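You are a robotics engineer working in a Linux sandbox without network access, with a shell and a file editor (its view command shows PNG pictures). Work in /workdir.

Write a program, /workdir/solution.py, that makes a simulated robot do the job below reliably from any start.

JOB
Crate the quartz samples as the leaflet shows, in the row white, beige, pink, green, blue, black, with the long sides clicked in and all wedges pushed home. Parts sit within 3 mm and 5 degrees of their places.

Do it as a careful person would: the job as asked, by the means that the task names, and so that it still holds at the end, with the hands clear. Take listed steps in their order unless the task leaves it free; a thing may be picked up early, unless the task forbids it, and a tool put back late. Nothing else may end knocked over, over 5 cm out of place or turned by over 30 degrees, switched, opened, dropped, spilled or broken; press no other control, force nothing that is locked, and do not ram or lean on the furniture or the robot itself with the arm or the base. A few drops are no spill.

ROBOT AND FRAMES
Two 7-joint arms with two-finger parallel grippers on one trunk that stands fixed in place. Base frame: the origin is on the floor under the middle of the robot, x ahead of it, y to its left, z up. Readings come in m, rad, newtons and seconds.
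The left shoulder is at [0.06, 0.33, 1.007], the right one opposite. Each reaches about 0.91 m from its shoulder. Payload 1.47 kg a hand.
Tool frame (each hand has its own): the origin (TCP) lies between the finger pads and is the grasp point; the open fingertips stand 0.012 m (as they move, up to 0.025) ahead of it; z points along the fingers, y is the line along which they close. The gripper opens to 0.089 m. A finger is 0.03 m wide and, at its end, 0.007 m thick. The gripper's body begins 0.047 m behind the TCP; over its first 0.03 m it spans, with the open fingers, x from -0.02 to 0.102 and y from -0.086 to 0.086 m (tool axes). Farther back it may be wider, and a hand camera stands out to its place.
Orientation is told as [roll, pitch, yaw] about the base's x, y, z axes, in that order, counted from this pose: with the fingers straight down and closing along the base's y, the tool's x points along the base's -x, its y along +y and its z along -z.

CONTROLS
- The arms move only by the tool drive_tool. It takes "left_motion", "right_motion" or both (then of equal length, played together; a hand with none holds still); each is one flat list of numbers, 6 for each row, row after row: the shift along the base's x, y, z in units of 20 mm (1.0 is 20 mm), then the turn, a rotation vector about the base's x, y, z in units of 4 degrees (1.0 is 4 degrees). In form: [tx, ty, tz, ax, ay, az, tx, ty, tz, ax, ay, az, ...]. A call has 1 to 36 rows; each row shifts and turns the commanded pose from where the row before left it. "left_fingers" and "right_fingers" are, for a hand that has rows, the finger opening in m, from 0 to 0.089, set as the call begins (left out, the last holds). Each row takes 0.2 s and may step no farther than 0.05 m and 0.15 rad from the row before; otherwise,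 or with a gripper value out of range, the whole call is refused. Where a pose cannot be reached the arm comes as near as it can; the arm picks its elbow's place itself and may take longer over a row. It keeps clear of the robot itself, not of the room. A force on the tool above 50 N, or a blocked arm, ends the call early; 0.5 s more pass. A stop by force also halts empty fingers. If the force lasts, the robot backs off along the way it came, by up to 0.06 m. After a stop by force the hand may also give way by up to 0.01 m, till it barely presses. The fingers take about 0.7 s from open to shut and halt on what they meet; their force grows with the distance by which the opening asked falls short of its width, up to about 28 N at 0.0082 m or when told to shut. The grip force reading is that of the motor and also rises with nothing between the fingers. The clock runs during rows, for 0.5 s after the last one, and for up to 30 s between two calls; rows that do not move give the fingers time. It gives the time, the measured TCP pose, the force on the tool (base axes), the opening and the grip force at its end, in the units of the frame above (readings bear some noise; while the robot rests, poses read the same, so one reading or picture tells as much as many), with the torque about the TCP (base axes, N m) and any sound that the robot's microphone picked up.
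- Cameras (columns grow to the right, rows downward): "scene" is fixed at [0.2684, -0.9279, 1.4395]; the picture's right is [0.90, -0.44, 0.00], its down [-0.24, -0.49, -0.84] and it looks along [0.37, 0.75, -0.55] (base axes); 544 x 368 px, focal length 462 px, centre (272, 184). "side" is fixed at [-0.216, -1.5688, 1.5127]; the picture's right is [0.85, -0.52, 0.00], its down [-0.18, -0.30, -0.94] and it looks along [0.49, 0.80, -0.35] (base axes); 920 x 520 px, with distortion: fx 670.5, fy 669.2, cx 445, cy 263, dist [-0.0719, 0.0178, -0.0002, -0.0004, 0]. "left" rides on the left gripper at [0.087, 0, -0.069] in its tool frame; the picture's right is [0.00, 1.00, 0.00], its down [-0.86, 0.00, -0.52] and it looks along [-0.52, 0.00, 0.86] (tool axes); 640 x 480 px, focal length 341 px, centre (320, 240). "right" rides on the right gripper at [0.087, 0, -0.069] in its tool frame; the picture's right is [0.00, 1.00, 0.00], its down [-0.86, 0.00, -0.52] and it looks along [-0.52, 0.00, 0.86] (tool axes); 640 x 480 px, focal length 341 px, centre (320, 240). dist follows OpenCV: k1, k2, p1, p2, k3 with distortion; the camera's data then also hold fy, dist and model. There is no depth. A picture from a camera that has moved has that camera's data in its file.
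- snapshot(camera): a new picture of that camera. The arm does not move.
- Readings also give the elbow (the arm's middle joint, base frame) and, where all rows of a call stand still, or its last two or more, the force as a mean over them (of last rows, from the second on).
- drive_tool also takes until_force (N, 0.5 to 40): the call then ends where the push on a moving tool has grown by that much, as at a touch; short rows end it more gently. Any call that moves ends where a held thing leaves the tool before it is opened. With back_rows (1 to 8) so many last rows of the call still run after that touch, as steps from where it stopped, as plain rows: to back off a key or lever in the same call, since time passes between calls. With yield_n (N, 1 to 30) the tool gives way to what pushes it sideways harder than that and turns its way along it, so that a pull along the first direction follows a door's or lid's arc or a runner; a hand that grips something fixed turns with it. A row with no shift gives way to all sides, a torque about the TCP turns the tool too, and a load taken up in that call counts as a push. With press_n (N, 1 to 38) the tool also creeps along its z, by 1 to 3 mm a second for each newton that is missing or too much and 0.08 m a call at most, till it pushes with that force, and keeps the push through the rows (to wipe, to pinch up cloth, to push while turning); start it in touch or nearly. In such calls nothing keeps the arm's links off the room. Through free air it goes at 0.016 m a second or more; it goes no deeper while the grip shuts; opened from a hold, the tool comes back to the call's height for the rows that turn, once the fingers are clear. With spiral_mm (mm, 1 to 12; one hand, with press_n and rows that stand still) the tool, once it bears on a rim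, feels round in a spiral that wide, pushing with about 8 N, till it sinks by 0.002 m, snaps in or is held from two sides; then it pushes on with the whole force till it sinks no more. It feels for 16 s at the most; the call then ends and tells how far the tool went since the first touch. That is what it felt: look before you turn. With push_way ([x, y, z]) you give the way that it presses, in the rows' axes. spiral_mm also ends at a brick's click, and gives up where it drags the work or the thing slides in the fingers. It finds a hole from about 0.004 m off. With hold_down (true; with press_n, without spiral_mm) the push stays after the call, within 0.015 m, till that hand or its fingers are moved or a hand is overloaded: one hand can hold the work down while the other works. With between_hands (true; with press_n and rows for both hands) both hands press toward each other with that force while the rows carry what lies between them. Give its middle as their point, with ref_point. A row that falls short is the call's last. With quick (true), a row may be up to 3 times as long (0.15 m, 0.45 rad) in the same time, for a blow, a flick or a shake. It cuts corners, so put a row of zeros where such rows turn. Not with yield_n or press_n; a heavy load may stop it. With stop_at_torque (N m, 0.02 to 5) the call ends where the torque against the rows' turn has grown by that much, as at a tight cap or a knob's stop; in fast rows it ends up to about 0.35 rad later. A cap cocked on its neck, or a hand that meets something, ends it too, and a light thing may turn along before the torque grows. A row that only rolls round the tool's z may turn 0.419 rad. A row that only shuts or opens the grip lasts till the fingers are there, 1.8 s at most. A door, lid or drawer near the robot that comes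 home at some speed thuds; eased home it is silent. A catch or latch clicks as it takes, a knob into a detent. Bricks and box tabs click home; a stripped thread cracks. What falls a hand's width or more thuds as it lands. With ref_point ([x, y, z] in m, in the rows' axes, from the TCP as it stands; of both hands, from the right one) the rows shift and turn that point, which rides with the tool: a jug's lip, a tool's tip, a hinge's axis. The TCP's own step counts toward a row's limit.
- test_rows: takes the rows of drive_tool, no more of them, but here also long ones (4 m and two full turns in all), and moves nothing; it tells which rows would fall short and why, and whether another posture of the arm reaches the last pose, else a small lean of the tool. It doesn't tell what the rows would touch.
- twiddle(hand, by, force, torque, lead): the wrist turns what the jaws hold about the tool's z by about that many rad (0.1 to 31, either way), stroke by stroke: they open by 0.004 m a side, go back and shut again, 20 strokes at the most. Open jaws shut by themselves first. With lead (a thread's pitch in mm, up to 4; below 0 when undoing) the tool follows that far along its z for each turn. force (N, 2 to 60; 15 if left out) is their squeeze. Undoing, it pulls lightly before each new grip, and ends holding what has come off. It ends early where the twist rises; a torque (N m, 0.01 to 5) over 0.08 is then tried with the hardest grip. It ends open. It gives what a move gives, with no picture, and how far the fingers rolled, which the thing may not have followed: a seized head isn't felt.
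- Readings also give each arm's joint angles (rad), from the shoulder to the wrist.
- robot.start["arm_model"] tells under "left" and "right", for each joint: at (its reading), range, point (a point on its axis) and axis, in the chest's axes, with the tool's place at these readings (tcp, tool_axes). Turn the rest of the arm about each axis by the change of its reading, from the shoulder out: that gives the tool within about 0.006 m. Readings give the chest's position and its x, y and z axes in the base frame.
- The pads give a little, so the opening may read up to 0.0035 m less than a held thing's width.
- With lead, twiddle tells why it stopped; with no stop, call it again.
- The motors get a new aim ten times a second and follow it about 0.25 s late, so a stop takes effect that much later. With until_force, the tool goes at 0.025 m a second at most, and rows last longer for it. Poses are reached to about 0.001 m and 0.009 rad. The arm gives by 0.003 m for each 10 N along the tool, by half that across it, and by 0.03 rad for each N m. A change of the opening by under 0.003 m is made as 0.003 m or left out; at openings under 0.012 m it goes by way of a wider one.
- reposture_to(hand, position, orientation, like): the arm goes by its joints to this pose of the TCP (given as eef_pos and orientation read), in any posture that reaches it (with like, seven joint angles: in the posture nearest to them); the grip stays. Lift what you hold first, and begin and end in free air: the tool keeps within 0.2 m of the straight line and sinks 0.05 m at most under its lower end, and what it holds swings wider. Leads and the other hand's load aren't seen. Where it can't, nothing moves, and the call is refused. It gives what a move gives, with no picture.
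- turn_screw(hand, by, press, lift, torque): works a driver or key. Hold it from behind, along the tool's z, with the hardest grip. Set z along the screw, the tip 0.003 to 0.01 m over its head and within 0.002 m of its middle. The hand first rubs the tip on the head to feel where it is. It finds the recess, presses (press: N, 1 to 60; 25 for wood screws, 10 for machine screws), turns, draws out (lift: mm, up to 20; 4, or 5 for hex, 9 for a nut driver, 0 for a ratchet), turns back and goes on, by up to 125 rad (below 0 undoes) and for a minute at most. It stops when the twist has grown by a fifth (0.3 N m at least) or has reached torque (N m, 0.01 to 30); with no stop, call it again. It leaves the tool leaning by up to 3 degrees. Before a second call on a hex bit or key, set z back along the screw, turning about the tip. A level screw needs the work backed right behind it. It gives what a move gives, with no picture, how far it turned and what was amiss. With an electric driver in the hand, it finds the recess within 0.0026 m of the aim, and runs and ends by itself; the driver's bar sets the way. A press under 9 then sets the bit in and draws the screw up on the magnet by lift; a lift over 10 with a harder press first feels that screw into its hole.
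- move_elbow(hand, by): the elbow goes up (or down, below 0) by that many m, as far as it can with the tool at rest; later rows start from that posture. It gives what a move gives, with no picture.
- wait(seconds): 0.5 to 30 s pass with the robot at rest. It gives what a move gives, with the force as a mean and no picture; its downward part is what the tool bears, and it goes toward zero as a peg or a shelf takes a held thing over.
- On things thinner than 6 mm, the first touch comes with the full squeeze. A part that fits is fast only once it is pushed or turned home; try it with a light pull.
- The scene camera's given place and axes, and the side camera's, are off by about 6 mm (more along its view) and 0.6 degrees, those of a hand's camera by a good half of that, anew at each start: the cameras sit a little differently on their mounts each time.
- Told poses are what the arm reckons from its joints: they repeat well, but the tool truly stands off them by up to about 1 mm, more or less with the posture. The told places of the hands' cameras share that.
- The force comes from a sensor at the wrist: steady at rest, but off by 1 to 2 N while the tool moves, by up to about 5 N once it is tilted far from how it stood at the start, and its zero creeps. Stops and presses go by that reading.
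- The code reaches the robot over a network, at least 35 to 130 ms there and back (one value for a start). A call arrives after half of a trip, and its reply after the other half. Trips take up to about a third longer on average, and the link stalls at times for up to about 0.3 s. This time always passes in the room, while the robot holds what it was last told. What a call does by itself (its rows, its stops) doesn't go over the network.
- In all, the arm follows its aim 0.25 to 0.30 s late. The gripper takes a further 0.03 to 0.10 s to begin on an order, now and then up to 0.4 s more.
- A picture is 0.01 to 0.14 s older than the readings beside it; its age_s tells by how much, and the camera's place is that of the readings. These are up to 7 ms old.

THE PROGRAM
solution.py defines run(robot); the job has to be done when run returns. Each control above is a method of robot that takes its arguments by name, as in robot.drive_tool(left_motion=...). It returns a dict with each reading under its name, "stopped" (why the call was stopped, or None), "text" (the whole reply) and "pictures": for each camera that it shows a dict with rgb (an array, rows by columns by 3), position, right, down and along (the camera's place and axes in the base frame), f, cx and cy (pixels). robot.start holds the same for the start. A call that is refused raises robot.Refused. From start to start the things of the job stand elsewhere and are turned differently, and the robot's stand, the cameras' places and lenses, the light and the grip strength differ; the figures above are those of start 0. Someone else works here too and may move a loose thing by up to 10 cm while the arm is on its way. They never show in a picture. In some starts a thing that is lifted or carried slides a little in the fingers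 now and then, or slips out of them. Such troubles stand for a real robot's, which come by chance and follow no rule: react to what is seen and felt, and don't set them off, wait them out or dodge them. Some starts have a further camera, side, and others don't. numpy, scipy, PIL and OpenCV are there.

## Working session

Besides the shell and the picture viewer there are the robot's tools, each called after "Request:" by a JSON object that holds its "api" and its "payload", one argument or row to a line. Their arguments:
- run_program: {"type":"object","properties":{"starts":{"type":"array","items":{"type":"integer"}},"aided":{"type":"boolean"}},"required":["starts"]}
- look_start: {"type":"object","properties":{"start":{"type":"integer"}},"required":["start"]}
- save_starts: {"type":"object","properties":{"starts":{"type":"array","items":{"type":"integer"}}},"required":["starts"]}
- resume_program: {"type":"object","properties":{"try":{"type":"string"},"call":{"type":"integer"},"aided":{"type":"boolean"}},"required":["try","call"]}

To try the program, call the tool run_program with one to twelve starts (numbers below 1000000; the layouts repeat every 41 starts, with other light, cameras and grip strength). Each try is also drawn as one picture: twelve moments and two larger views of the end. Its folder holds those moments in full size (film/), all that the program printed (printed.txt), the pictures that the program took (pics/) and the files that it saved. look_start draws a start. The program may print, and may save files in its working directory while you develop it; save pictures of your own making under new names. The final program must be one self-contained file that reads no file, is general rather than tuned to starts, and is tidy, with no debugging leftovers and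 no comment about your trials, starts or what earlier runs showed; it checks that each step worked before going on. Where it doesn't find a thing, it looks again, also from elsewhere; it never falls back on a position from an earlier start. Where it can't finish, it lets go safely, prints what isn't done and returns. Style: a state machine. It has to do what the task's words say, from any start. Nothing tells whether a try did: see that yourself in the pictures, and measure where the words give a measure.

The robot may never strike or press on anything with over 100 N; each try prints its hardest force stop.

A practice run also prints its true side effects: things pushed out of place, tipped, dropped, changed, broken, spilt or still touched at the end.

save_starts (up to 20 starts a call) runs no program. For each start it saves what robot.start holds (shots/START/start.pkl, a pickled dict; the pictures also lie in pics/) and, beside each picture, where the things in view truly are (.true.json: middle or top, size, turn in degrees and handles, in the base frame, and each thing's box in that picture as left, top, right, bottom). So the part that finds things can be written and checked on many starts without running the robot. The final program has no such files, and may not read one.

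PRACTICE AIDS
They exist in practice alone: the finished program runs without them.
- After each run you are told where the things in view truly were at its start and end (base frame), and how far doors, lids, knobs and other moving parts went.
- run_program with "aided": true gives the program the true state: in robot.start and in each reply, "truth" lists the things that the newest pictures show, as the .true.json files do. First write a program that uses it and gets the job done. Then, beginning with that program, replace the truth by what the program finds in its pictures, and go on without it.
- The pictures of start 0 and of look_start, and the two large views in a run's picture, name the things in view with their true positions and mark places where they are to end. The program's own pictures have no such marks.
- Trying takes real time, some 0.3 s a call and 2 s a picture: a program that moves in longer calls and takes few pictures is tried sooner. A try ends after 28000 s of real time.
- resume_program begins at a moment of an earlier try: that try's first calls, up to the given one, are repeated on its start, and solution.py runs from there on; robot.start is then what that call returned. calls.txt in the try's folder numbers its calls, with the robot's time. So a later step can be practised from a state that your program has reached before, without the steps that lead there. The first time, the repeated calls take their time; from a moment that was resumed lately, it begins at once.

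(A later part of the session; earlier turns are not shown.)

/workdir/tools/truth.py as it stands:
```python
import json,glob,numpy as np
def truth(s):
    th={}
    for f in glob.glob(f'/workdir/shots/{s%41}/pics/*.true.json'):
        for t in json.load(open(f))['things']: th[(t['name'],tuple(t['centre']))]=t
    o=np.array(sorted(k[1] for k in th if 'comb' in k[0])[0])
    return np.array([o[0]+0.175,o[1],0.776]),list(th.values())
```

```bash
cd /workdir; ls -la . src tools runs view | head -120; cat src/a_geom.py
```

```text
.:
total 40
drwxr-xr-x  9 agent agent 4096 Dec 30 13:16 .
drwxr-xr-x 22 root  root  4096 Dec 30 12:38 ..
drwxr-xr-x  2 agent agent 4096 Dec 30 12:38 pics
drwxr-xr-x  6 agent agent 4096 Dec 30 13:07 runs
drwxr-xr-x 42 agent agent 4096 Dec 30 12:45 shots
-rw-r--r--  1 agent agent 4040 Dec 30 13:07 solution.py
drwxr-xr-x  2 agent agent 4096 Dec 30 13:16 src
drwxr-xr-x  3 agent agent 4096 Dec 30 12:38 start0
drwxr-xr-x  2 agent agent 4096 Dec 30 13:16 tools
drwxr-xr-x  2 agent agent 4096 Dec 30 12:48 view

runs:
total 24
drwxr-xr-x 6 agent agent 4096 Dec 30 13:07 .
drwxr-xr-x 9 agent agent 4096 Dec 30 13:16 ..
drwxr-xr-x 4 agent agent 4096 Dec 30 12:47 003_start0
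drwxr-xr-x 4 agent agent 4096 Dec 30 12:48 004_start8
drwxr-xr-x 4 agent agent 4096 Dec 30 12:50 005_start8
drwxr-xr-x 4 agent agent 4096 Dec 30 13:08 006_start8

src:
total 40
drwxr-xr-x 2 agent agent  4096 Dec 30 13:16 .
drwxr-xr-x 9 agent agent  4096 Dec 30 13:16 ..
-rw-r--r-- 1 agent agent  4943 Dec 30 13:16 a_geom.py
-rw-r--r-- 1 agent agent  9583 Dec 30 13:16 b_model.py
-rw-r--r-- 1 agent agent 11267 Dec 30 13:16 c_vision.py

tools:
total 44
drwxr-xr-x 2 agent agent 4096 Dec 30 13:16 .
drwxr-xr-x 9 agent agent 4096 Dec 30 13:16 ..
-rw-r--r-- 1 agent agent 2485 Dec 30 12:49 base.py
-rw-r--r-- 1 agent agent  176 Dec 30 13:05 cal8_left.npy
-rw-r--r-- 1 agent agent  629 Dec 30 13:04 calib0.py
-rw-r--r-- 1 agent agent 3180 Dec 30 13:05 calib1.py
-rw-r--r-- 1 agent agent 2148 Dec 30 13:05 cam.py
-rw-r--r-- 1 agent agent 1398 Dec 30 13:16 lib.py
-rw-r--r-- 1 agent agent  797 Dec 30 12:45 mont.py
-rw-r--r-- 1 agent agent  574 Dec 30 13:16 t1.py
-rw-r--r-- 1 agent agent  329 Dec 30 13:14 truth.py

view:
total 8824
drwxr-xr-x 2 agent agent    4096 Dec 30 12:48 .
drwxr-xr-x 9 agent agent    4096 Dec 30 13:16 ..
-rw-r--r-- 1 agent agent 4958137 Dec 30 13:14 m.png
-rw-r--r-- 1 agent agent 2832429 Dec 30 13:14 m2.png
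-rw-r--r-- 1 agent agent 1232169 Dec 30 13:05 m3.png
"""Crate six quartz samples as the leaflet shows.

The leaflet's order is: two combs, six samples, two long sides, two ends, two
battens, the lid, four wedges.  Every part is found by fitting its edges to the
hand cameras' pictures, taken by a grasp that the arm can reach at both ends of
the trip, checked in the hand, felt into its seat and checked there.

Poses are 4 x 4 matrices in metres; the tables of shapes and places are in mm.
"""
import itertools
from dataclasses import dataclass, field

import cv2
import numpy as np
from scipy.optimize import least_squares
from scipy.spatial.transform import Rotation

MM = 0.001
DEG = np.pi / 180
UP = np.array([0.0, 0.0, 1.0])


# --------------------------------------------------------------------------
# Poses and boxes
# --------------------------------------------------------------------------

def frame(position=(0, 0, 0), rotvec=(0, 0, 0)):
    pose = np.eye(4)
    pose[:3, :3] = cv2.Rodrigues(np.array(rotvec, float))[0]
    pose[:3, 3] = position
    return pose


def spot(x, y, z, yaw=0):
    """An upright pose from millimetres and degrees."""
    return frame(np.array([x, y, z]) * MM, (0, 0, yaw * DEG))


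def inverse(pose):
    out = np.eye(4)
    out[:3, :3] = pose[:3, :3].T
    out[:3, 3] = -pose[:3, :3].T @ pose[:3, 3]
    return out


def apply(pose, points):
    return np.asarray(points) @ pose[:3, :3].T + pose[:3, 3]


def shifted(pose, shift):
    out = pose.copy()
    out[:3, 3] += shift
    return out


def unit(vector):
    return vector / np.maximum(np.linalg.norm(vector, axis=-1, keepdims=True), 1e-12)


def rotvec_of(matrix):
    return Rotation.from_matrix(matrix[:3, :3]).as_rotvec()


def step_between(start, end):
    """Shift and rotation vector, in the base's axes, that take start to end."""
    return end[:3, 3] - start[:3, 3], rotvec_of(end[:3, :3] @ start[:3, :3].T)


def offset_from(reference, pose):
    """Shift and rotation vector of a pose in the axes of a reference pose."""
    relative = inverse(reference) @ pose
    return np.r_[relative[:3, 3], rotvec_of(relative)]


def yaw_of(pose):
    return np.arctan2(pose[1, 0], pose[0, 0])


class Boxes:
    """A set of oriented boxes."""

    def __init__(self, centres, axes, halves):
        self.centres, self.axes, self.halves = centres, axes, halves

    @classmethod
    def of(cls, spans):
        """From rows of x0, x1, y0, y1, z0, z1 in mm."""
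        spans = np.array(spans, float).reshape(-1, 3, 2) * MM
        return cls(spans.mean(2), np.tile(np.eye(3), (len(spans), 1, 1)), np.abs(np.diff(spans)[..., 0]) / 2)

    @classmethod
    def joined(cls, sets):
        sets = [cls.of([])] + list(sets)
        return cls(*(np.concatenate([getattr(s, name) for s in sets]) for name in ("centres", "axes", "halves")))

    def at(self, pose):
        return Boxes(apply(pose, self.centres), pose[:3, :3] @ self.axes, self.halves)

    def grown(self, margin):
        return Boxes(self.centres, self.axes, self.halves + margin)

    def extents(self):
        return np.einsum("nij,nj->ni", np.abs(self.axes), self.halves)

    def clearance(self, other, enough=0.03):
        """The least gap to another set by separating axes; below zero they overlap."""
        apart = np.abs(self.centres[:, None] - other.centres) - self.extents()[:, None] - other.extents()
        i, j = np.nonzero(apart.max(2) < enough)
        if not len(i):
            return enough
        mine, theirs = self.axes[i].transpose(0, 2, 1), other.axes[j].transpose(0, 2, 1)
        crossed = np.cross(mine[:, :, None], theirs[:, None]).reshape(-1, 9, 3)
        ways = np.concatenate([mine, theirs, unit(crossed)], 1)
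        gaps = np.abs(ways @ (self.centres[i] - other.centres[j])[..., None])
        gaps -= np.abs(ways @ self.axes[i]) @ self.halves[i][..., None]
        gaps -= np.abs(ways @ other.axes[j]) @ other.halves[j][..., None]
        gaps[np.abs(ways).sum(2) < 0.5] = -1
        return min(enough, gaps.max(1).min())

    def hide(self, eye, points, spare=1.5 * MM):
        """Which points lie behind a box as seen from the eye."""
        rays = points - eye
        lengths = np.linalg.norm(rays, axis=1)
        rays = rays / lengths[:, None]
        hidden = np.zeros(len(points), bool)
        if not len(points):
            return hidden
        towards = self.centres - eye
        along = rays @ towards.T
        near = (towards ** 2).sum(1) - along ** 2 < (self.halves ** 2).sum(1)
        i, j = np.nonzero(near)
        origin = np.einsum("nij,ni->nj", self.axes[j], -towards[j])
        way = np.einsum("nij,ni->nj", self.axes[j], rays[i])
        way[np.abs(way) < 1e-9] = 1e-9
        first, second = (-self.halves[j] - origin) / way, (self.halves[j] - origin) / way
        enter, leave = np.minimum(first, second).max(1), np.maximum(first, second).min(1)
        hidden[i[(enter < leave) & (leave > 0) & (enter < lengths[i] - spare)]] = True
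        return hidden
```

```bash
cd /workdir; cat src/b_model.py; cat src/c_vision.py
```

```text
# --------------------------------------------------------------------------
# The kit.  A part's x runs along it, y through its thickness, z up from its foot.
# --------------------------------------------------------------------------

class Shape:
    """Points along a part's edges, for vision, and boxes that fill it."""

    def __init__(self, edges, spans):
        rows = []
        for start, end, normals in edges:
            count = max(2, round(1.3 * np.sqrt(np.linalg.norm(end - start))))
            for share in (np.arange(count) + 0.8) / (count + 0.6):
                rows.append([(start + share * (end - start)) * MM, unit(end - start), *normals])
        rows = np.array(rows)
        self.points, self.tangents, self.normals = rows[:, 0], rows[:, 1], rows[:, 2:]
        self.boxes = Boxes.of(spans)
        self.low = (self.boxes.centres - self.boxes.halves).min(0)
        self.high = (self.boxes.centres + self.boxes.halves).max(0)
        self.middle = (self.low + self.high) / 2
        self.corners = np.array(list(itertools.product(*zip(self.low, self.high))))


def prism(loop, low, high, axes="xzy", hole=False):
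    """Edges of an outline drawn in the first two axes and raised along the third."""
    loop = np.array(loop, float)
    area = np.sum(loop[:, 0] * np.roll(loop[:, 1], -1) - loop[:, 1] * np.roll(loop[:, 0], -1))
    if (area < 0) != hole:
        loop = loop[::-1]
    basis = np.eye(3)[["xyz".index(name) for name in axes]]
    corners = loop @ basis[:2]
    runs = np.roll(loop, -1, 0) - loop
    walls = unit(np.c_[runs[:, 1], -runs[:, 0]]) @ basis[:2]
    edges = []
    for k, corner in enumerate(corners):
        after = corners[(k + 1) % len(corners)]
        if np.linalg.norm(after - corner) > 4:
            edges.append((corner + low * basis[2], after + low * basis[2], (walls[k], -basis[2])))
            edges.append((corner + high * basis[2], after + high * basis[2], (walls[k], basis[2])))
        if high - low > 4:
            edges.append((corner + low * basis[2], corner + high * basis[2], (walls[k], walls[k - 1])))
    return edges


def oblong(u, v, width, height):
    return [(u + a * width / 2, v + b * height / 2) for a, b in ((-1, -1), (1, -1), (1, 1), (-1, 1))]


def mirrored(half):
    return half + [(-u, v) for u, v in reversed(half)]


def notch(middle, width, floor, mouth, bevel):
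    """A bevelled cut in an outline, in order of falling x."""
    right, left, brim = middle + width / 2, middle - width / 2, mouth + np.sign(floor - mouth) * bevel
    return [(right + bevel, mouth), (right, brim), (right, floor), (left, floor), (left, brim), (left - bevel, mouth)]


def block(x0, x1, y0, y1, z0, z1):
    return prism([(x0, y0), (x1, y0), (x1, y1), (x0, y1)], z0, z1, "xyz")


def plate(spans, half=4.5):
    """Boxes for both halves of a plate, from x0, x1, z0, z1 of one half."""
    return [(side * x0, side * x1, -half, half, z0, z1) for x0, x1, z0, z1 in spans
            for side in ((1,) if x0 == -x1 else (1, -1))]


def comb_shape():
    half = [(25, 0), (25, 11), (98, 11), (98, 41)]
    for middle in (82.5, 49.5, 16.5):
        half += notch(middle, 13.2, 19, 41, 1.5)
    spans = [(-25, 25, 0, 11), (-98, 98, 11, 19), (-9.9, 9.9, 19, 41), (23.1, 42.9, 19, 41),
             (56.1, 75.9, 19, 41), (89.1, 98, 19, 41)]
    return Shape(prism(mirrored(half), -4.5, 4.5), plate(spans))


def side_shape():
    half = [(45, 0), (45, 11), (125, 11), (125, 115), *notch(104.5, 10, 63, 115, 2),
            (73, 115), (73, 142), (69, 146), (41, 146), (37, 142), (37, 115)]
    edges = prism(mirrored(half), -4.5, 4.5)
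    for x in (-55, 55):
        edges += prism(oblong(x, 128.8, 14.8, 11.6), -4.5, 4.5, hole=True)
    spans = [(-45, 45, 0, 11), (-125, 125, 11, 63), (-99.5, 99.5, 63, 115), (109.5, 125, 63, 115),
             (37, 73, 115, 123), (37, 47.6, 123, 134.6), (62.4, 73, 123, 134.6), (37, 73, 134.6, 146)]
    return Shape(edges, plate(spans))


def end_shape():
    half = [*notch(53.5, 10, 52, 0, 1.5)[::-1], (74, 0), (74, 104), *notch(26, 13.2, 94, 104, 1.5)]
    spans = [(-48.5, 48.5, 0, 52), (58.5, 74, 0, 52), (-74, 74, 52, 94), (-19.4, 19.4, 94, 104), (32.6, 74, 94, 104)]
    return Shape(prism(mirrored(half), -4.5, 4.5), plate(spans))


def solid_shape(*spans):
    return Shape([edge for span in spans for edge in block(*span)], spans)


def lid_shape():
    handle = (-88, 88, -8.5, 8.5, 9, 27)
    edges = block(-122, 122, -82, 82, 0, 9) + block(*handle)
    for x, y in itertools.product((-55, 55), (-53.5, 53.5)):
        edges += prism(oblong(x, y, 37.6, 10.6), 0, 9, "xyz", hole=True)
    spans = [handle, (-122, 122, -48.2, 48.2, 0, 9)]
    for side in (-1, 1):
        spans.append((-122, 122, side * 58.8, side * 82, 0, 9))
        spans += [(x0, x1, side * 48.2, side * 58.8, 0, 9) for x0, x1 in ((-122, -73.8), (-36.2, 36.2), (73.8, 122))]
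    return Shape(edges, spans)


def wedge_shape():
    head = (-11, 11, -9, 9, 0, 20)
    tongue = prism([(11, -6.5), (29, -6.5), (41, -4), (41, 4), (29, 6.5), (11, 6.5)], 0, 9.5, "xyz")
    for start, end, _ in tongue:
        for corner in (start, end):
            if corner[0] > 40:
                corner[2] = min(corner[2], 6.5)
    return Shape(block(*head) + tongue, [head, (11, 29, -6.5, 6.5, 0, 9.5), (29, 41, -5, 5, 0, 7.5)])


def base_shape():
    edges = prism(oblong(0, 0, 160, 270), 0, 0, "xyz")
    for x, length in ((-53.5, 91), (-26, 51), (26, 51), (53.5, 91)):
        edges += prism(oblong(x, 0, 10, length), 0, 0, "xyz", hole=True)
    return Shape([edge for edge in edges if edge[2][1][2] > 0], [(-80, 80, -135, 135, -36, 0)])


def leaflet_shape():
    """The leaflet's face, in a frame at the middle of its lower edge with z up the sheet."""
    edges = prism(oblong(0, 148.5, 420, 297), 0, 0, "yzx")
    return Shape([edge for edge in edges if edge[2][1][0] < 0], [(0, 6, -210, 210, -12, 297)])


@dataclass
class Kind:
    """What the hand needs to know about one kind of part (mm)."""
    name: str
    shape: Shape
    thickness: float       # between the fingers
    top: float             # height of the gripped edge
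    reach_down: tuple      # heights down to which a finger may go, best first
    grip_at: tuple         # places along the part for the grip, best first
    drawn_out: float       # lift that frees it from its stand
    sunk_in: float         # travel from meeting its seat to sitting in it
    loose: bool = False    # it lies on the bench, not in a stand


COMB = Kind("comb", comb_shape(), 9, 41, (20, 24), (0,), 16, 11)
SAMPLE = Kind("sample", solid_shape((-45, 45, -6, 6, 0, 80)), 12, 80, (54, 60, 65), (0, 8, -8, 16, -16), 22, 22)
SIDE = Kind("long side", side_shape(), 9, 115, (100.5,), (0, 8, -8, 16, -16), 22, 11)
END = Kind("end", end_shape(), 9, 104, (84, 89.5), (0,), 22, 104)
BATTEN = Kind("batten", solid_shape((-113, 113, -6, 6, 5, 15), (-98, 98, -5, 5, 0, 5)), 12, 15, (2.5,),
              (0, 12, -12, 24, -24), 0, 15, loose=True)
LID = Kind("lid", lid_shape(), 17, 27, (10.5,), (0, 5, -5), 0, 31, loose=True)
WEDGE = Kind("wedge", wedge_shape(), 18, 20, (2.0,), (-7, -10), 0, 30, loose=True)
BASE = base_shape()
LEAFLET = leaflet_shape()
LEAFLET_LEAN = frame((0, 0, 13 * MM), (0, 32 * DEG, 0))
ROW = ("white", "beige", "pink", "green", "blue", "black")

# Places are given from the middle of the base's top, x away from the robot.
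BENCH_Z = -36
STAND_Z = -30
COMB_STANDS = [spot(x, 0, STAND_Z, 90) for x in (-131, -175)]
SAMPLE_STANDS = [spot(x, -215, STAND_Z, 90) for x in range(-150, 101, 50)]
SIDE_STANDS = [spot(-25, y, STAND_Z) for y in (355, 400)]
END_STANDS = [spot(x, 310, STAND_Z) for x in (63, -113)]
BENCH = Boxes.of([(-400, 600, -900, 900, BENCH_Z - 40, BENCH_Z)])


def stand_boxes():
    sets = [Boxes.of([(x0, x1, y0, y1, BENCH_Z, STAND_Z) for x0, x1, y0, y1 in
                      ((-193, -113, -60, 60), (-170, 120, -242, -188), (-190, 140, 292, 418))])]
    for stands, (x0, x1), gap, height in ((COMB_STANDS, (9, 25), 5.3, 15), (SAMPLE_STANDS, (0, 27), 6.8, 20),
                                          (SIDE_STANDS, (23, 39), 5.3, 21), (END_STANDS, (34, 50), 5.3, 21)):
        posts = Boxes.of([(a * x0, a * x1, b * gap, b * (gap + 8), 0, height) for a in (-1, 1) for b in (-1, 1)])
        sets += [posts.at(stand) for stand in stands]
    return Boxes.joined(sets)


STANDS = stand_boxes()


# --------------------------------------------------------------------------
# The hand and the arm
# --------------------------------------------------------------------------

HAND_DOWN = np.diag([-1.0, 1.0, -1.0])
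WIDE_OPEN = 0.089
WRIST_BEHIND, WRIST_ASIDE = 0.247, 0.076
PAD_HALF = 15


def tip_ahead(width):
    """How far the fingertips stand ahead of the TCP at an opening."""
    return np.interp(width, (0, 0.02, 0.035, 0.05, 0.07, 0.089), (0.0242, 0.0245, 0.0238, 0.0222, 0.018, 0.012))


def finger_boxes(width):
    w, tip = width / MM / 2, tip_ahead(width) / MM
    spans = [(-15, 15, w, w + 7, tip - 41, tip - 3), (-12, 12, w, w + 7, tip - 3, tip),
             (-8, 8, w + 7, w + 13, tip - 41, tip - 7), (-15, 15, w + 2, w + 19, -48, tip - 38),
             (-9, 9, w + 19, w + 33, -60, tip - 50), (-9, 9, w + 33, min(w + 49, 86), -68, tip - 60)]
    return Boxes.of([(x0, x1, s * y0, s * y1, z0, z1) for x0, x1, y0, y1, z0, z1 in spans for s in (-1, 1)])


HAND_BODY = Boxes.of([(-23, 33, -52, 52, -85, -46), (-37, 37, -52, 52, -150, -85), (-56, -25, -17, 17, -118, -79),
                      (-40, 40, -52, 52, -285, -150)])
HAND_CAMERA = Boxes.of([(71, 111, -14, 14, -98, -60), (33, 75, -6, 6, -126, -86)])


# --------------------------------------------------------------------------
# Vision
# --------------------------------------------------------------------------

class Picture:
    """One picture, with the camera's told pose and its arm's correction to it."""

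    def __init__(self, data, arm, blinds):
        self.rgb = np.asarray(data["rgb"])
        self.height, self.width = self.rgb.shape[:2]
        self.told = np.eye(4)
        self.told[:3, :3] = Rotation.from_matrix(np.c_[data["right"], data["down"], data["along"]]).as_matrix()
        self.told[:3, 3] = data["position"]
        self.focal = data["f"]
        self.centre = np.array([data["cx"], data["cy"]]) - 0.5
        self.arm, self.blinds = arm, blinds
        self.smooth = cv2.GaussianBlur(self.rgb.astype(np.float32), (0, 0), 0.8)
        self.smooth /= np.percentile(self.smooth[::4, ::4].mean(2), 85)

    @property
    def pose(self):
        return self.told @ self.arm.mount

    @property
    def eye(self):
        return self.pose[:3, 3]

    def project(self, points, pose=None):
        """Pixels and depths of points in the base frame."""
        local = apply(inverse(self.pose if pose is None else pose), points)
        return local[..., :2] / np.maximum(local[..., 2:], 1e-3) * self.focal + self.centre, local[..., 2]

    def contains(self, points, border=3):
        pixels, depth = self.project(points)
        return (depth > 0.02) & np.all((pixels >= border) & (pixels <= np.array([self.width, self.height]) - 1 - border), -1)

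    def shows(self, points, obstacles):
        """Which points are in the frame and hidden neither by the obstacles nor by the robot."""
        seen = self.contains(points)
        seen[seen] = ~Boxes.joined([obstacles, self.blinds]).hide(self.eye, points[seen])
        return seen

    def on_level(self, pixels, height):
        """Where the rays through pixels meet a level plane."""
        pixels = np.atleast_2d(pixels)
        rays = np.c_[(pixels - self.centre) / self.focal, np.ones(len(pixels))] @ self.pose[:3, :3].T
        return self.eye + rays * (height - self.eye[2]) / np.minimum(rays[:, 2:], -1e-3)

    def sample(self, pixels, image=None):
        """Colours at a two-dimensional array of pixels."""
        return cv2.remap(self.smooth if image is None else image, pixels.astype(np.float32), None,
                         cv2.INTER_LINEAR, borderMode=cv2.BORDER_REPLICATE)


def visible_edges(picture, shape, pose, obstacles):
    """Indices of the shape's edge points that a picture should show."""
    points = apply(pose, shape.points)
    to_eye = unit(apply(inverse(pose), picture.eye) - shape.points)
    facing = np.einsum("nkj,nj->nk", shape.normals, to_eye).max(1) > 0.02
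    across = np.abs((to_eye * shape.tangents).sum(1)) < 0.97
    index = np.nonzero(facing & across)[0]
    solid = Boxes.joined([obstacles, shape.boxes.grown(-0.25 * MM).at(pose)])
    return index[picture.shows(points[index], solid)]


def edge_lines(picture, shape, pose, index):
    """Pixels of edge points, and unit normals of their edges in the picture."""
    pixels = picture.project(apply(pose, shape.points[index]))[0]
    along = unit(picture.project(apply(pose, shape.points[index] + MM * shape.tangents[index]))[0] - pixels)
    return pixels, np.c_[-along[:, 1], along[:, 0]]


def edge_strengths(picture, pixels, normals, span):
    """Strength of the edges that run the right way, every half pixel across each line."""
    offsets = np.arange(-span - 1.5, span + 1.51, 0.5)
    grid = pixels[:, None] + offsets[:, None] * normals[:, None]
    along = np.c_[normals[:, 1], -normals[:, 0]][:, None]
    before, middle, after = (picture.sample(grid + k * along) for k in (-1.0, 0.0, 1.0))
    profile = (before + middle + after) / 3
    across = np.linalg.norm(profile[:, 4:] - profile[:, :-4], axis=2)
    slant = np.linalg.norm(after - before, axis=2)[:, 2:-2]
    return offsets[2:-2], np.maximum(across - slant, 0)


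def nearest_edges(picture, pixels, normals, span, faint=0.035):
    """For each line the offset of the likeliest edge across it, and its strength (0: none)."""
    offsets, strength = edge_strengths(picture, pixels, normals, span)
    left, middle, right = strength[:, :-2], strength[:, 1:-1], strength[:, 2:]
    peaks = (middle >= left) & (middle > right) & (middle > faint)
    appeal = peaks * np.sqrt(np.minimum(middle, 0.4)) * np.exp(-(offsets[1:-1] / span) ** 2)
    rows, best = np.arange(len(pixels)), appeal.argmax(1)
    left, middle, right = left[rows, best], middle[rows, best], right[rows, best]
    finer = 0.25 * (left - right) / np.minimum(left - 2 * middle + right, -1e-6)
    return offsets[1:-1][best] + finer, middle * peaks[rows, best]


@dataclass
class Fit:
    pose: np.ndarray
    share: float           # of the visible edge points, the share that lie on an edge
    count: int             # edge points that should be visible
    doubt: np.ndarray      # standard deviations of the six freedoms


def fit_edges(shape, guess, pictures, obstacles, slack, spans=(6, 4, 2.5, 1.5, 1.5), pivot=None, anchor=None):
    """Move a shape till its edges lie on those of the pictures.

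    slack gives, in the shape's axes, how far (mm) and by how much (degrees) it may
    be off the anchor pose; a zero fixes that freedom.
    """
    pivot = frame(shape.middle if pivot is None else pivot)
    anchor = guess if anchor is None else anchor
    slack = np.maximum(np.array(slack, float) * np.repeat([MM, DEG], 3), 1e-7)
    pose, share, count, matrix = guess, 0.0, 0, np.diag(slack ** -2)
    for turn, span in enumerate(spans):
        if turn in (0, 2):
            indices = [visible_edges(picture, shape, pose, obstacles) for picture in pictures]
        rows, misses, strengths = [], [], []
        for picture, index in zip(pictures, indices):
            if not len(index):
                continue
            pixels, normals = edge_lines(picture, shape, pose, index)
            miss, strength = nearest_edges(picture, pixels, normals, span)
            to_camera = inverse(picture.pose) @ pose
            local = apply(to_camera, shape.points[index])
            pull = np.c_[normals, -(normals * local[:, :2]).sum(1) / local[:, 2]] * picture.focal / local[:, 2:]
            pull = pull @ to_camera[:3, :3]
            rows.append(np.c_[pull, np.cross(shape.points[index] - pivot[:3, 3], pull)])
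            misses.append(miss)
            strengths.append(strength)
        if not rows:
            return Fit(guess, 0.0, 0, slack)
        rows, misses, strengths = np.concatenate(rows), np.concatenate(misses), np.concatenate(strengths)
        drift, step = offset_from(anchor @ pivot, pose @ pivot), np.zeros(6)
        for _ in range(5):
            weights = np.minimum(strengths / 0.15, 1) / (1 + ((misses - rows @ step) / (0.35 * span)) ** 2) ** 2
            matrix = (rows.T * weights) @ rows + np.diag(slack ** -2)
            step = np.linalg.solve(matrix, (rows.T * weights) @ misses - drift / slack ** 2)
        pose = pose @ pivot @ frame(step[:3], step[3:]) @ inverse(pivot)
        share = np.mean(np.minimum(strengths / 0.08, 1) * np.exp(-((misses - rows @ step) / 1.0) ** 2))
        count = len(misses)
    return Fit(pose, float(share), count, np.sqrt(np.diag(np.linalg.inv(matrix))))


def calibrate(arm, pictures, station, obstacles):
    """Find how an arm's camera sits on its mount, and the base, from pictures of the base."""
    prior = np.repeat([4 * MM, 0.4 * DEG], 3)
    mount = offset_from(np.eye(4), arm.mount)
    for _ in range(2):
        seen = []
        for picture in pictures:
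            fit = fit_edges(BASE, station, [picture], obstacles, (10, 10, 5, 1, 1, 2), (14, 9, 5, 3, 2, 1.5))
            if fit.share < 0.55:
                continue
            index = visible_edges(picture, BASE, fit.pose, obstacles)
            pixels, normals = edge_lines(picture, BASE, fit.pose, index)
            miss, strength = nearest_edges(picture, pixels, normals, 1.5)
            good = strength > 0.06
            seen.append((picture, BASE.points[index][good], (pixels + miss[:, None] * normals)[good], normals[good]))
        if len(seen) < 3:
            return None

        def misses(values, start=station, seen=seen):
            base, camera = start @ frame(values[:3], (0, 0, values[3])), frame(values[4:7], values[7:])
            errors = [((picture.project(apply(base, points), picture.told @ camera)[0] - found) * normals).sum(1)
                      for picture, points, found, normals in seen]
            return np.concatenate(errors + [values[4:] / prior])

        values = least_squares(misses, np.r_[np.zeros(4), mount], loss="soft_l1", f_scale=0.5, x_scale=MM).x
        station, mount = station @ frame(values[:3], (0, 0, values[3])), values[4:]
        arm.mount = frame(mount[:3], mount[3:])
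    return station


def top_face_candidates(shape, level, pictures, region, obstacles, yaws, count, cell=0.002):
    """Poses at which a shape's bright top face best matches the pictures' edges.

    level is the face's height in the shape; region is x0, x1, y0, y1 and the
    height of that face in the base frame.
    """
    x0, x1, y0, y1, height = region
    xs, ys = np.meshgrid(np.arange(x0, x1, cell), np.arange(y0, y1, cell))
    plane = np.dstack([xs, ys, np.full(xs.shape, height)])
    field_sum, views = np.zeros(xs.shape + (2,), np.float32), np.zeros(xs.shape, np.float32)
    for picture in pictures:
        coarse = plane[::3, ::3]
        seen = picture.shows(coarse.reshape(-1, 3), obstacles).reshape(coarse.shape[:2]).astype(np.uint8)
        seen = cv2.resize(cv2.erode(seen, np.ones((3, 3))), xs.shape[::-1], interpolation=cv2.INTER_NEAREST)
        tone = cv2.GaussianBlur(picture.sample(picture.project(plane)[0])[..., :2].mean(2), (0, 0), 1.0)
        slope = np.dstack([cv2.Sobel(tone, -1, 1, 0), cv2.Sobel(tone, -1, 0, 1)]) / 8
        field_sum += slope / (np.linalg.norm(slope, axis=2, keepdims=True) + 0.015) * seen[..., None]
        views += seen
    slopes = field_sum / np.maximum(views, 1)[..., None]

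    on_top = (np.abs(shape.points[:, 2] - level) < 1e-6) & (shape.normals[:, 1, 2] > 0.9)
    points, inward = shape.points[on_top, :2], -shape.normals[on_top, 0, :2]
    pad = int(np.linalg.norm(points, axis=1).max() / cell) + 2
    slopes = np.pad(slopes, ((pad, pad), (pad, pad), (0, 0))).transpose(2, 0, 1).copy()
    best, best_yaw = np.zeros(xs.shape, np.float32), np.zeros(xs.shape)
    for yaw in yaws:
        turn = frame(rotvec=(0, 0, yaw))[:2, :2]
        score = np.zeros(xs.shape, np.float32)
        for (i, j), (a, b) in zip(np.round(points @ turn.T / cell).astype(int) + pad, (inward @ turn.T).tolist()):
            window = slopes[:, j:j + xs.shape[0], i:i + xs.shape[1]]
            score += a * window[0] + b * window[1]
        best_yaw[score > best] = yaw
        best = np.maximum(best, score)
    found = []
    for _ in range(count):
        j, i = np.unravel_index(best.argmax(), best.shape)
        found.append((best[j, i] / len(points), frame(plane[j, i] - level * UP, (0, 0, best_yaw[j, i]))))
        local = apply(inverse(found[-1][1]), plane)
        best[(np.abs(local[..., 0]) < 0.06) & (np.abs(local[..., 1]) < 0.012)] = 0
    return found
```

```bash
cd /workdir; cat tools/lib.py; cat tools/t1.py; cat tools/base.py; cat tools/mont.py; cat solution.py
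```

```text
import glob,json,pickle,sys,time
src=''.join(open(f).read() for f in sorted(glob.glob('/workdir/src/[a-x]_*.py')))
exec(compile(src,'core','exec'))
sys.path.insert(0,'/workdir/tools')
from truth import truth
from mont import mont
np.set_printoptions(precision=4,suppress=True,linewidth=160)
class FakeArm:
    def __init__(s): s.mount=np.eye(4)
CAM_IN_TOOL=np.eye(4); CAM_IN_TOOL[:3,:3]=Rotation.from_matrix(np.array([[0,1,0],[-0.855,0,-0.519],[-0.519,0,0.855]]).T).as_matrix(); CAM_IN_TOOL[:3,3]=[0.087,0,-0.069]
def load(path,arm=None,width=0.089):
    path=path.replace('.png','')
    d=json.load(open(path+'.json')); d['rgb']=cv2.imread(path+'.png')[...,::-1].copy()
    p=Picture(d,arm or FakeArm(),Boxes.of([]))
    p.blinds=finger_boxes(width).grown(0.003).at(p.told@inverse(CAM_IN_TOOL)); return p
def draw(pic,items,obst=None,k=2):
    im=cv2.resize(np.ascontiguousarray(pic.rgb[...,::-1]),None,fx=k,fy=k,interpolation=cv2.INTER_CUBIC)
    for it in items:
        shape,pose=it[:2]; col=it[2] if len(it)>2 else (0,255,0)
        idx=visible_edges(pic,shape,pose,obst or Boxes.of([]))
        if len(idx):
            px,n=edge_lines(pic,shape,pose,idx)
            for p,nn in zip(px,n):
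                t=np.array([nn[1],-nn[0]])*1.5; a=((p+0.5)*k-0.5+t)*16; b=((p+0.5)*k-0.5-t)*16
                cv2.line(im,tuple(a.astype(int)),tuple(b.astype(int)),col,1,cv2.LINE_AA,4)
    return im
exec(open('/workdir/tools/lib.py').read())
for s in range(40):
    P,_=truth(s); t=time.time()
    pics=[load(f'shots/{s}/pics/000_{c}') for c in('left','right')]
    out=[]
    for pp in ([pics[0]],[pics[1]]):
        c=top_face_candidates(BASE,0,pp,(0.3,0.95,-0.4,0.4,0.776),Boxes.of([]),np.arange(-12,12.1,2)*DEG,3)
        f=fit_edges(BASE,c[0][1],pp,Boxes.of([]),(10,10,5,1,1,3))
        out.append(f'{np.round((c[0][1][:3,3]-P)*1000)} {c[0][0]:.2f} {c[1][0]:.2f} fit {np.round((f.pose[:3,3]-P)*1000)} {f.share:.2f} {f.count}')
    print(s,*out,round(time.time()-t,1))
import numpy as np, cv2, pickle, time
from scipy.spatial.transform import Rotation as Rot
R0=np.diag([-1.,1.,-1.])
def Rof(rpy): return Rot.from_euler('xyz',rpy).as_matrix()@R0
def rpy_of(R): return Rot.from_matrix(R@R0).as_euler('xyz')
def Ryaw(y,pitch=0,roll=0): return Rot.from_euler('z',y,degrees=True).as_matrix()@Rot.from_euler('y',pitch,degrees=True).as_matrix()@Rot.from_euler('x',roll,degrees=True).as_matrix()@R0
class B:
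    def __init__(s,robot):
        s.r=robot; s.last=robot.start
        s.cmd={h:s.pose(h) for h in('left','right')}
        s.n=0
    def pose(s,h): return np.array(s.last[h+'_eef_pos']),Rof(s.last[h+'_orientation'])
    def rows(s,h,p,R,step=0.04,ang=0.13,n=None):
        p0,Ra=s.cmd[h]
        if R is None: R=Ra
        d=np.array(p)-p0; rv=Rot.from_matrix(R@Ra.T).as_rotvec()
        if n is None: n=max(1,int(np.ceil(max(np.linalg.norm(d)/step,np.linalg.norm(rv)/ang))))
        return [list(np.r_[d/n/0.02,np.degrees(rv)/n/4])]*n
    def go(s,h,p,R=None,step=0.04,fingers=None,**kw):
        if R is None: R=s.cmd[h][1]
        rows=s.rows(h,p,R,step)
        for i in range(0,len(rows),36):
            a={h+'_motion':[float(x) for r in rows[i:i+36] for x in r]}
            if fingers is not None: a[h+'_fingers']=fingers
            s.last=s.r.drive_tool(**a,**kw)
        s.cmd[h]=(np.array(p,float),R)
        pp,RR=s.pose(h)
        err=np.linalg.norm(pp-p)
        print(h,'go',np.round(p,4),'->',pp,'rpy',s.last[h+'_orientation'],'F',s.last[h+'_force'],'w',s.last[h+'_grip_width'],'stop',s.last['stopped'],'t',s.last['clock'])
        if s.last['stopped'] or err>0.005: s.cmd[h]=(pp,RR); print([l for l in s.last['text'].split(chr(10)) if 'reach' in l or 'stop' in l])
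        return s.last
    def snap(s,c,name=None):
        r=s.r.snapshot(camera=c); p=r['pictures'][c]
        if name: pickle.dump(p,open(name+'.pkl','wb'))
        return p
    def look(s,h,campos,target,yaw=None):
        # put the camera at campos, looking at target
        campos=np.array(campos,float); a=np.array(target)-campos; a/=np.linalg.norm(a)
        if yaw is None: yaw=np.degrees(np.arctan2(a[1],a[0]))
        rt=np.array([-np.sin(np.radians(yaw)),np.cos(np.radians(yaw)),0]); rt-=a*(rt@a); rt/=np.linalg.norm(rt)
        dn=np.cross(a,rt)
        C=np.array([[0,1,0],[-0.855,0,-0.519],[-0.519,0,0.855]]).T
        R=np.stack([rt,dn,a],1)@np.linalg.inv(C)
        U,_,V=np.linalg.svd(R); R=U@V
        s.go(h,campos-R@np.array([0.087,0,-0.069]),R)
import sys,cv2,numpy as np
def mont(files,cols,out,scale=1.0,labels=None):
    ims=[cv2.imread(f) if isinstance(f,str) else f for f in files]
    h=max(i.shape[0] for i in ims); w=max(i.shape[1] for i in ims)
    rows=(len(ims)+cols-1)//cols
    M=np.zeros((rows*h,cols*w,3),np.uint8)
    for k,i in enumerate(ims):
        i=i.copy()
        if labels: cv2.putText(i,str(labels[k]),(5,25),cv2.FONT_HERSHEY_SIMPLEX,0.8,(0,255,255),2)
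        M[(k//cols)*h:(k//cols)*h+i.shape[0],(k%cols)*w:(k%cols)*w+i.shape[1]]=i
    if scale!=1: M=cv2.resize(M,None,fx=scale,fy=scale,interpolation=cv2.INTER_AREA if scale<1 else cv2.INTER_CUBIC)
    cv2.imwrite(out,M)
if __name__=='__main__':
    mont(sys.argv[4:],int(sys.argv[2]),sys.argv[1],float(sys.argv[3]),[f.split('/')[-1][:-4] for f in sys.argv[4:]])
import numpy as np, cv2, pickle, time
from scipy.spatial.transform import Rotation as Rot
R0=np.diag([-1.,1.,-1.])
def Rof(rpy): return Rot.from_euler('xyz',rpy).as_matrix()@R0
def rpy_of(R): return Rot.from_matrix(R@R0).as_euler('xyz')
def Ryaw(y,pitch=0,roll=0): return Rot.from_euler('z',y,degrees=True).as_matrix()@Rot.from_euler('y',pitch,degrees=True).as_matrix()@Rot.from_euler('x',roll,degrees=True).as_matrix()@R0
class B:
    def __init__(s,robot):
        s.r=robot; s.last=robot.start
        s.cmd={h:s.pose(h) for h in('left','right')}
        s.n=0
    def pose(s,h): return np.array(s.last[h+'_eef_pos']),Rof(s.last[h+'_orientation'])
    def rows(s,h,p,R,step=0.04,ang=0.13,n=None):
        p0,Ra=s.cmd[h]
        if R is None: R=Ra
        d=np.array(p)-p0; rv=Rot.from_matrix(R@Ra.T).as_rotvec()
        if n is None: n=max(1,int(np.ceil(max(np.linalg.norm(d)/step,np.linalg.norm(rv)/ang))))
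        return [list(np.r_[d/n/0.02,np.degrees(rv)/n/4])]*n
    def go(s,h,p,R=None,step=0.04,fingers=None,**kw):
        if R is None: R=s.cmd[h][1]
        rows=s.rows(h,p,R,step)
        for i in range(0,len(rows),36):
            a={h+'_motion':[float(x) for r in rows[i:i+36] for x in r]}
            if fingers is not None: a[h+'_fingers']=fingers
            s.last=s.r.drive_tool(**a,**kw)
        s.cmd[h]=(np.array(p,float),R)
        pp,RR=s.pose(h)
        err=np.linalg.norm(pp-p)
        print(h,'go',np.round(p,4),'->',pp,'rpy',s.last[h+'_orientation'],'F',s.last[h+'_force'],'w',s.last[h+'_grip_width'],'stop',s.last['stopped'],'t',s.last['clock'])
        if s.last['stopped'] or err>0.005: s.cmd[h]=(pp,RR); print([l for l in s.last['text'].split(chr(10)) if 'reach' in l or 'stop' in l])
        return s.last
    def snap(s,c,name=None):
        r=s.r.snapshot(camera=c); p=r['pictures'][c]
        if name: pickle.dump(p,open(name+'.pkl','wb'))
        return p
    def look(s,h,campos,target,yaw=None):
        # put the camera at campos, looking at target
        campos=np.array(campos,float); a=np.array(target)-campos; a/=np.linalg.norm(a)
        if yaw is None: yaw=np.degrees(np.arctan2(a[1],a[0]))
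        rt=np.array([-np.sin(np.radians(yaw)),np.cos(np.radians(yaw)),0]); rt-=a*(rt@a); rt/=np.linalg.norm(rt)
        dn=np.cross(a,rt)
        C=np.array([[0,1,0],[-0.855,0,-0.519],[-0.519,0,0.855]]).T
        R=np.stack([rt,dn,a],1)@np.linalg.inv(C)
        U,_,V=np.linalg.svd(R); R=U@V
        s.go(h,campos-R@np.array([0.087,0,-0.069]),R)
def run(robot):
    b=B(robot)
    def S(h): return robot.snapshot(camera=h)
    def fing(h,w):
        b.last=robot.drive_tool(**{h+'_motion':[0]*6,h+'_fingers':w}); print('fing',w,b.last[h+'_grip_width'],b.last[h+'_grasp_force'],b.last['clock'])
    b.go('right',[0.4,-0.3,1.1],Ryaw(0))
    b.go('left',[0.45,0.12,1.02],Ryaw(90))
    # right camera looks along +y
    b.go('right',[0.45,-0.25,1.1],Ryaw(-90))
    b.go('right',[0.45,-0.25,1.1],Ryaw(-180))
    b.go('right',[0.45,-0.25,1.1],Ryaw(-270))
    b.look('right',[0.45,-0.17,1.12],[0.45,0.12,1.08],90)
    for w in (0.089,0.05,0.03,0.02,0.012,0.0):
        fing('left',w); S('right'); S('left'); print(b.pose('left'))
    fing('left',0.03)
    b.go('left',[0.45,0.12,1.02],Ryaw(180)); S('right')
    fing('left',0.0); S('right')
    b.go('left',[0.45,0.02,1.08],Ryaw(180)); S('right')
    b.go('left',[0.45,0.12,1.02],Ryaw(180))
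    b.go('left',[0.45,0.12,1.02],Ryaw(270)); S('right')
    b.go('left',[0.45,0.02,1.08],Ryaw(270)); S('right')
    for w in (0.012,0.02,0.03,0.05):
        fing('left',w); S('right')
    b.go('left',[0.45,0.12,1.02],Ryaw(180))
    b.go('left',[0.55,0.12,0.92],Ryaw(90))
    for d in ([0,0,0],[0.0003,0,0],[0.0003,0,0],[0.0003,0,0],[0.0003,0,0],[0.0003,0,0],[0.0003,0,0],[-0.0005,0,0],[-0.0005,0,0],[-0.0005,0,0],[-0.0005,0,0],[0,0.0005,0],[0,0.0005,0],[0,0.0005,0],[0,0.0005,0],[0,-0.001,0],[0,-0.001,0],[0,0,-0.005],[0,0,-0.005],[0,0,0],[0,0,0]):
        b.go('left',b.cmd['left'][0]+d)
    r=robot.test_rows(left_motion=[10,0,0,0,0,0]); print(r['text'], r.keys())
```

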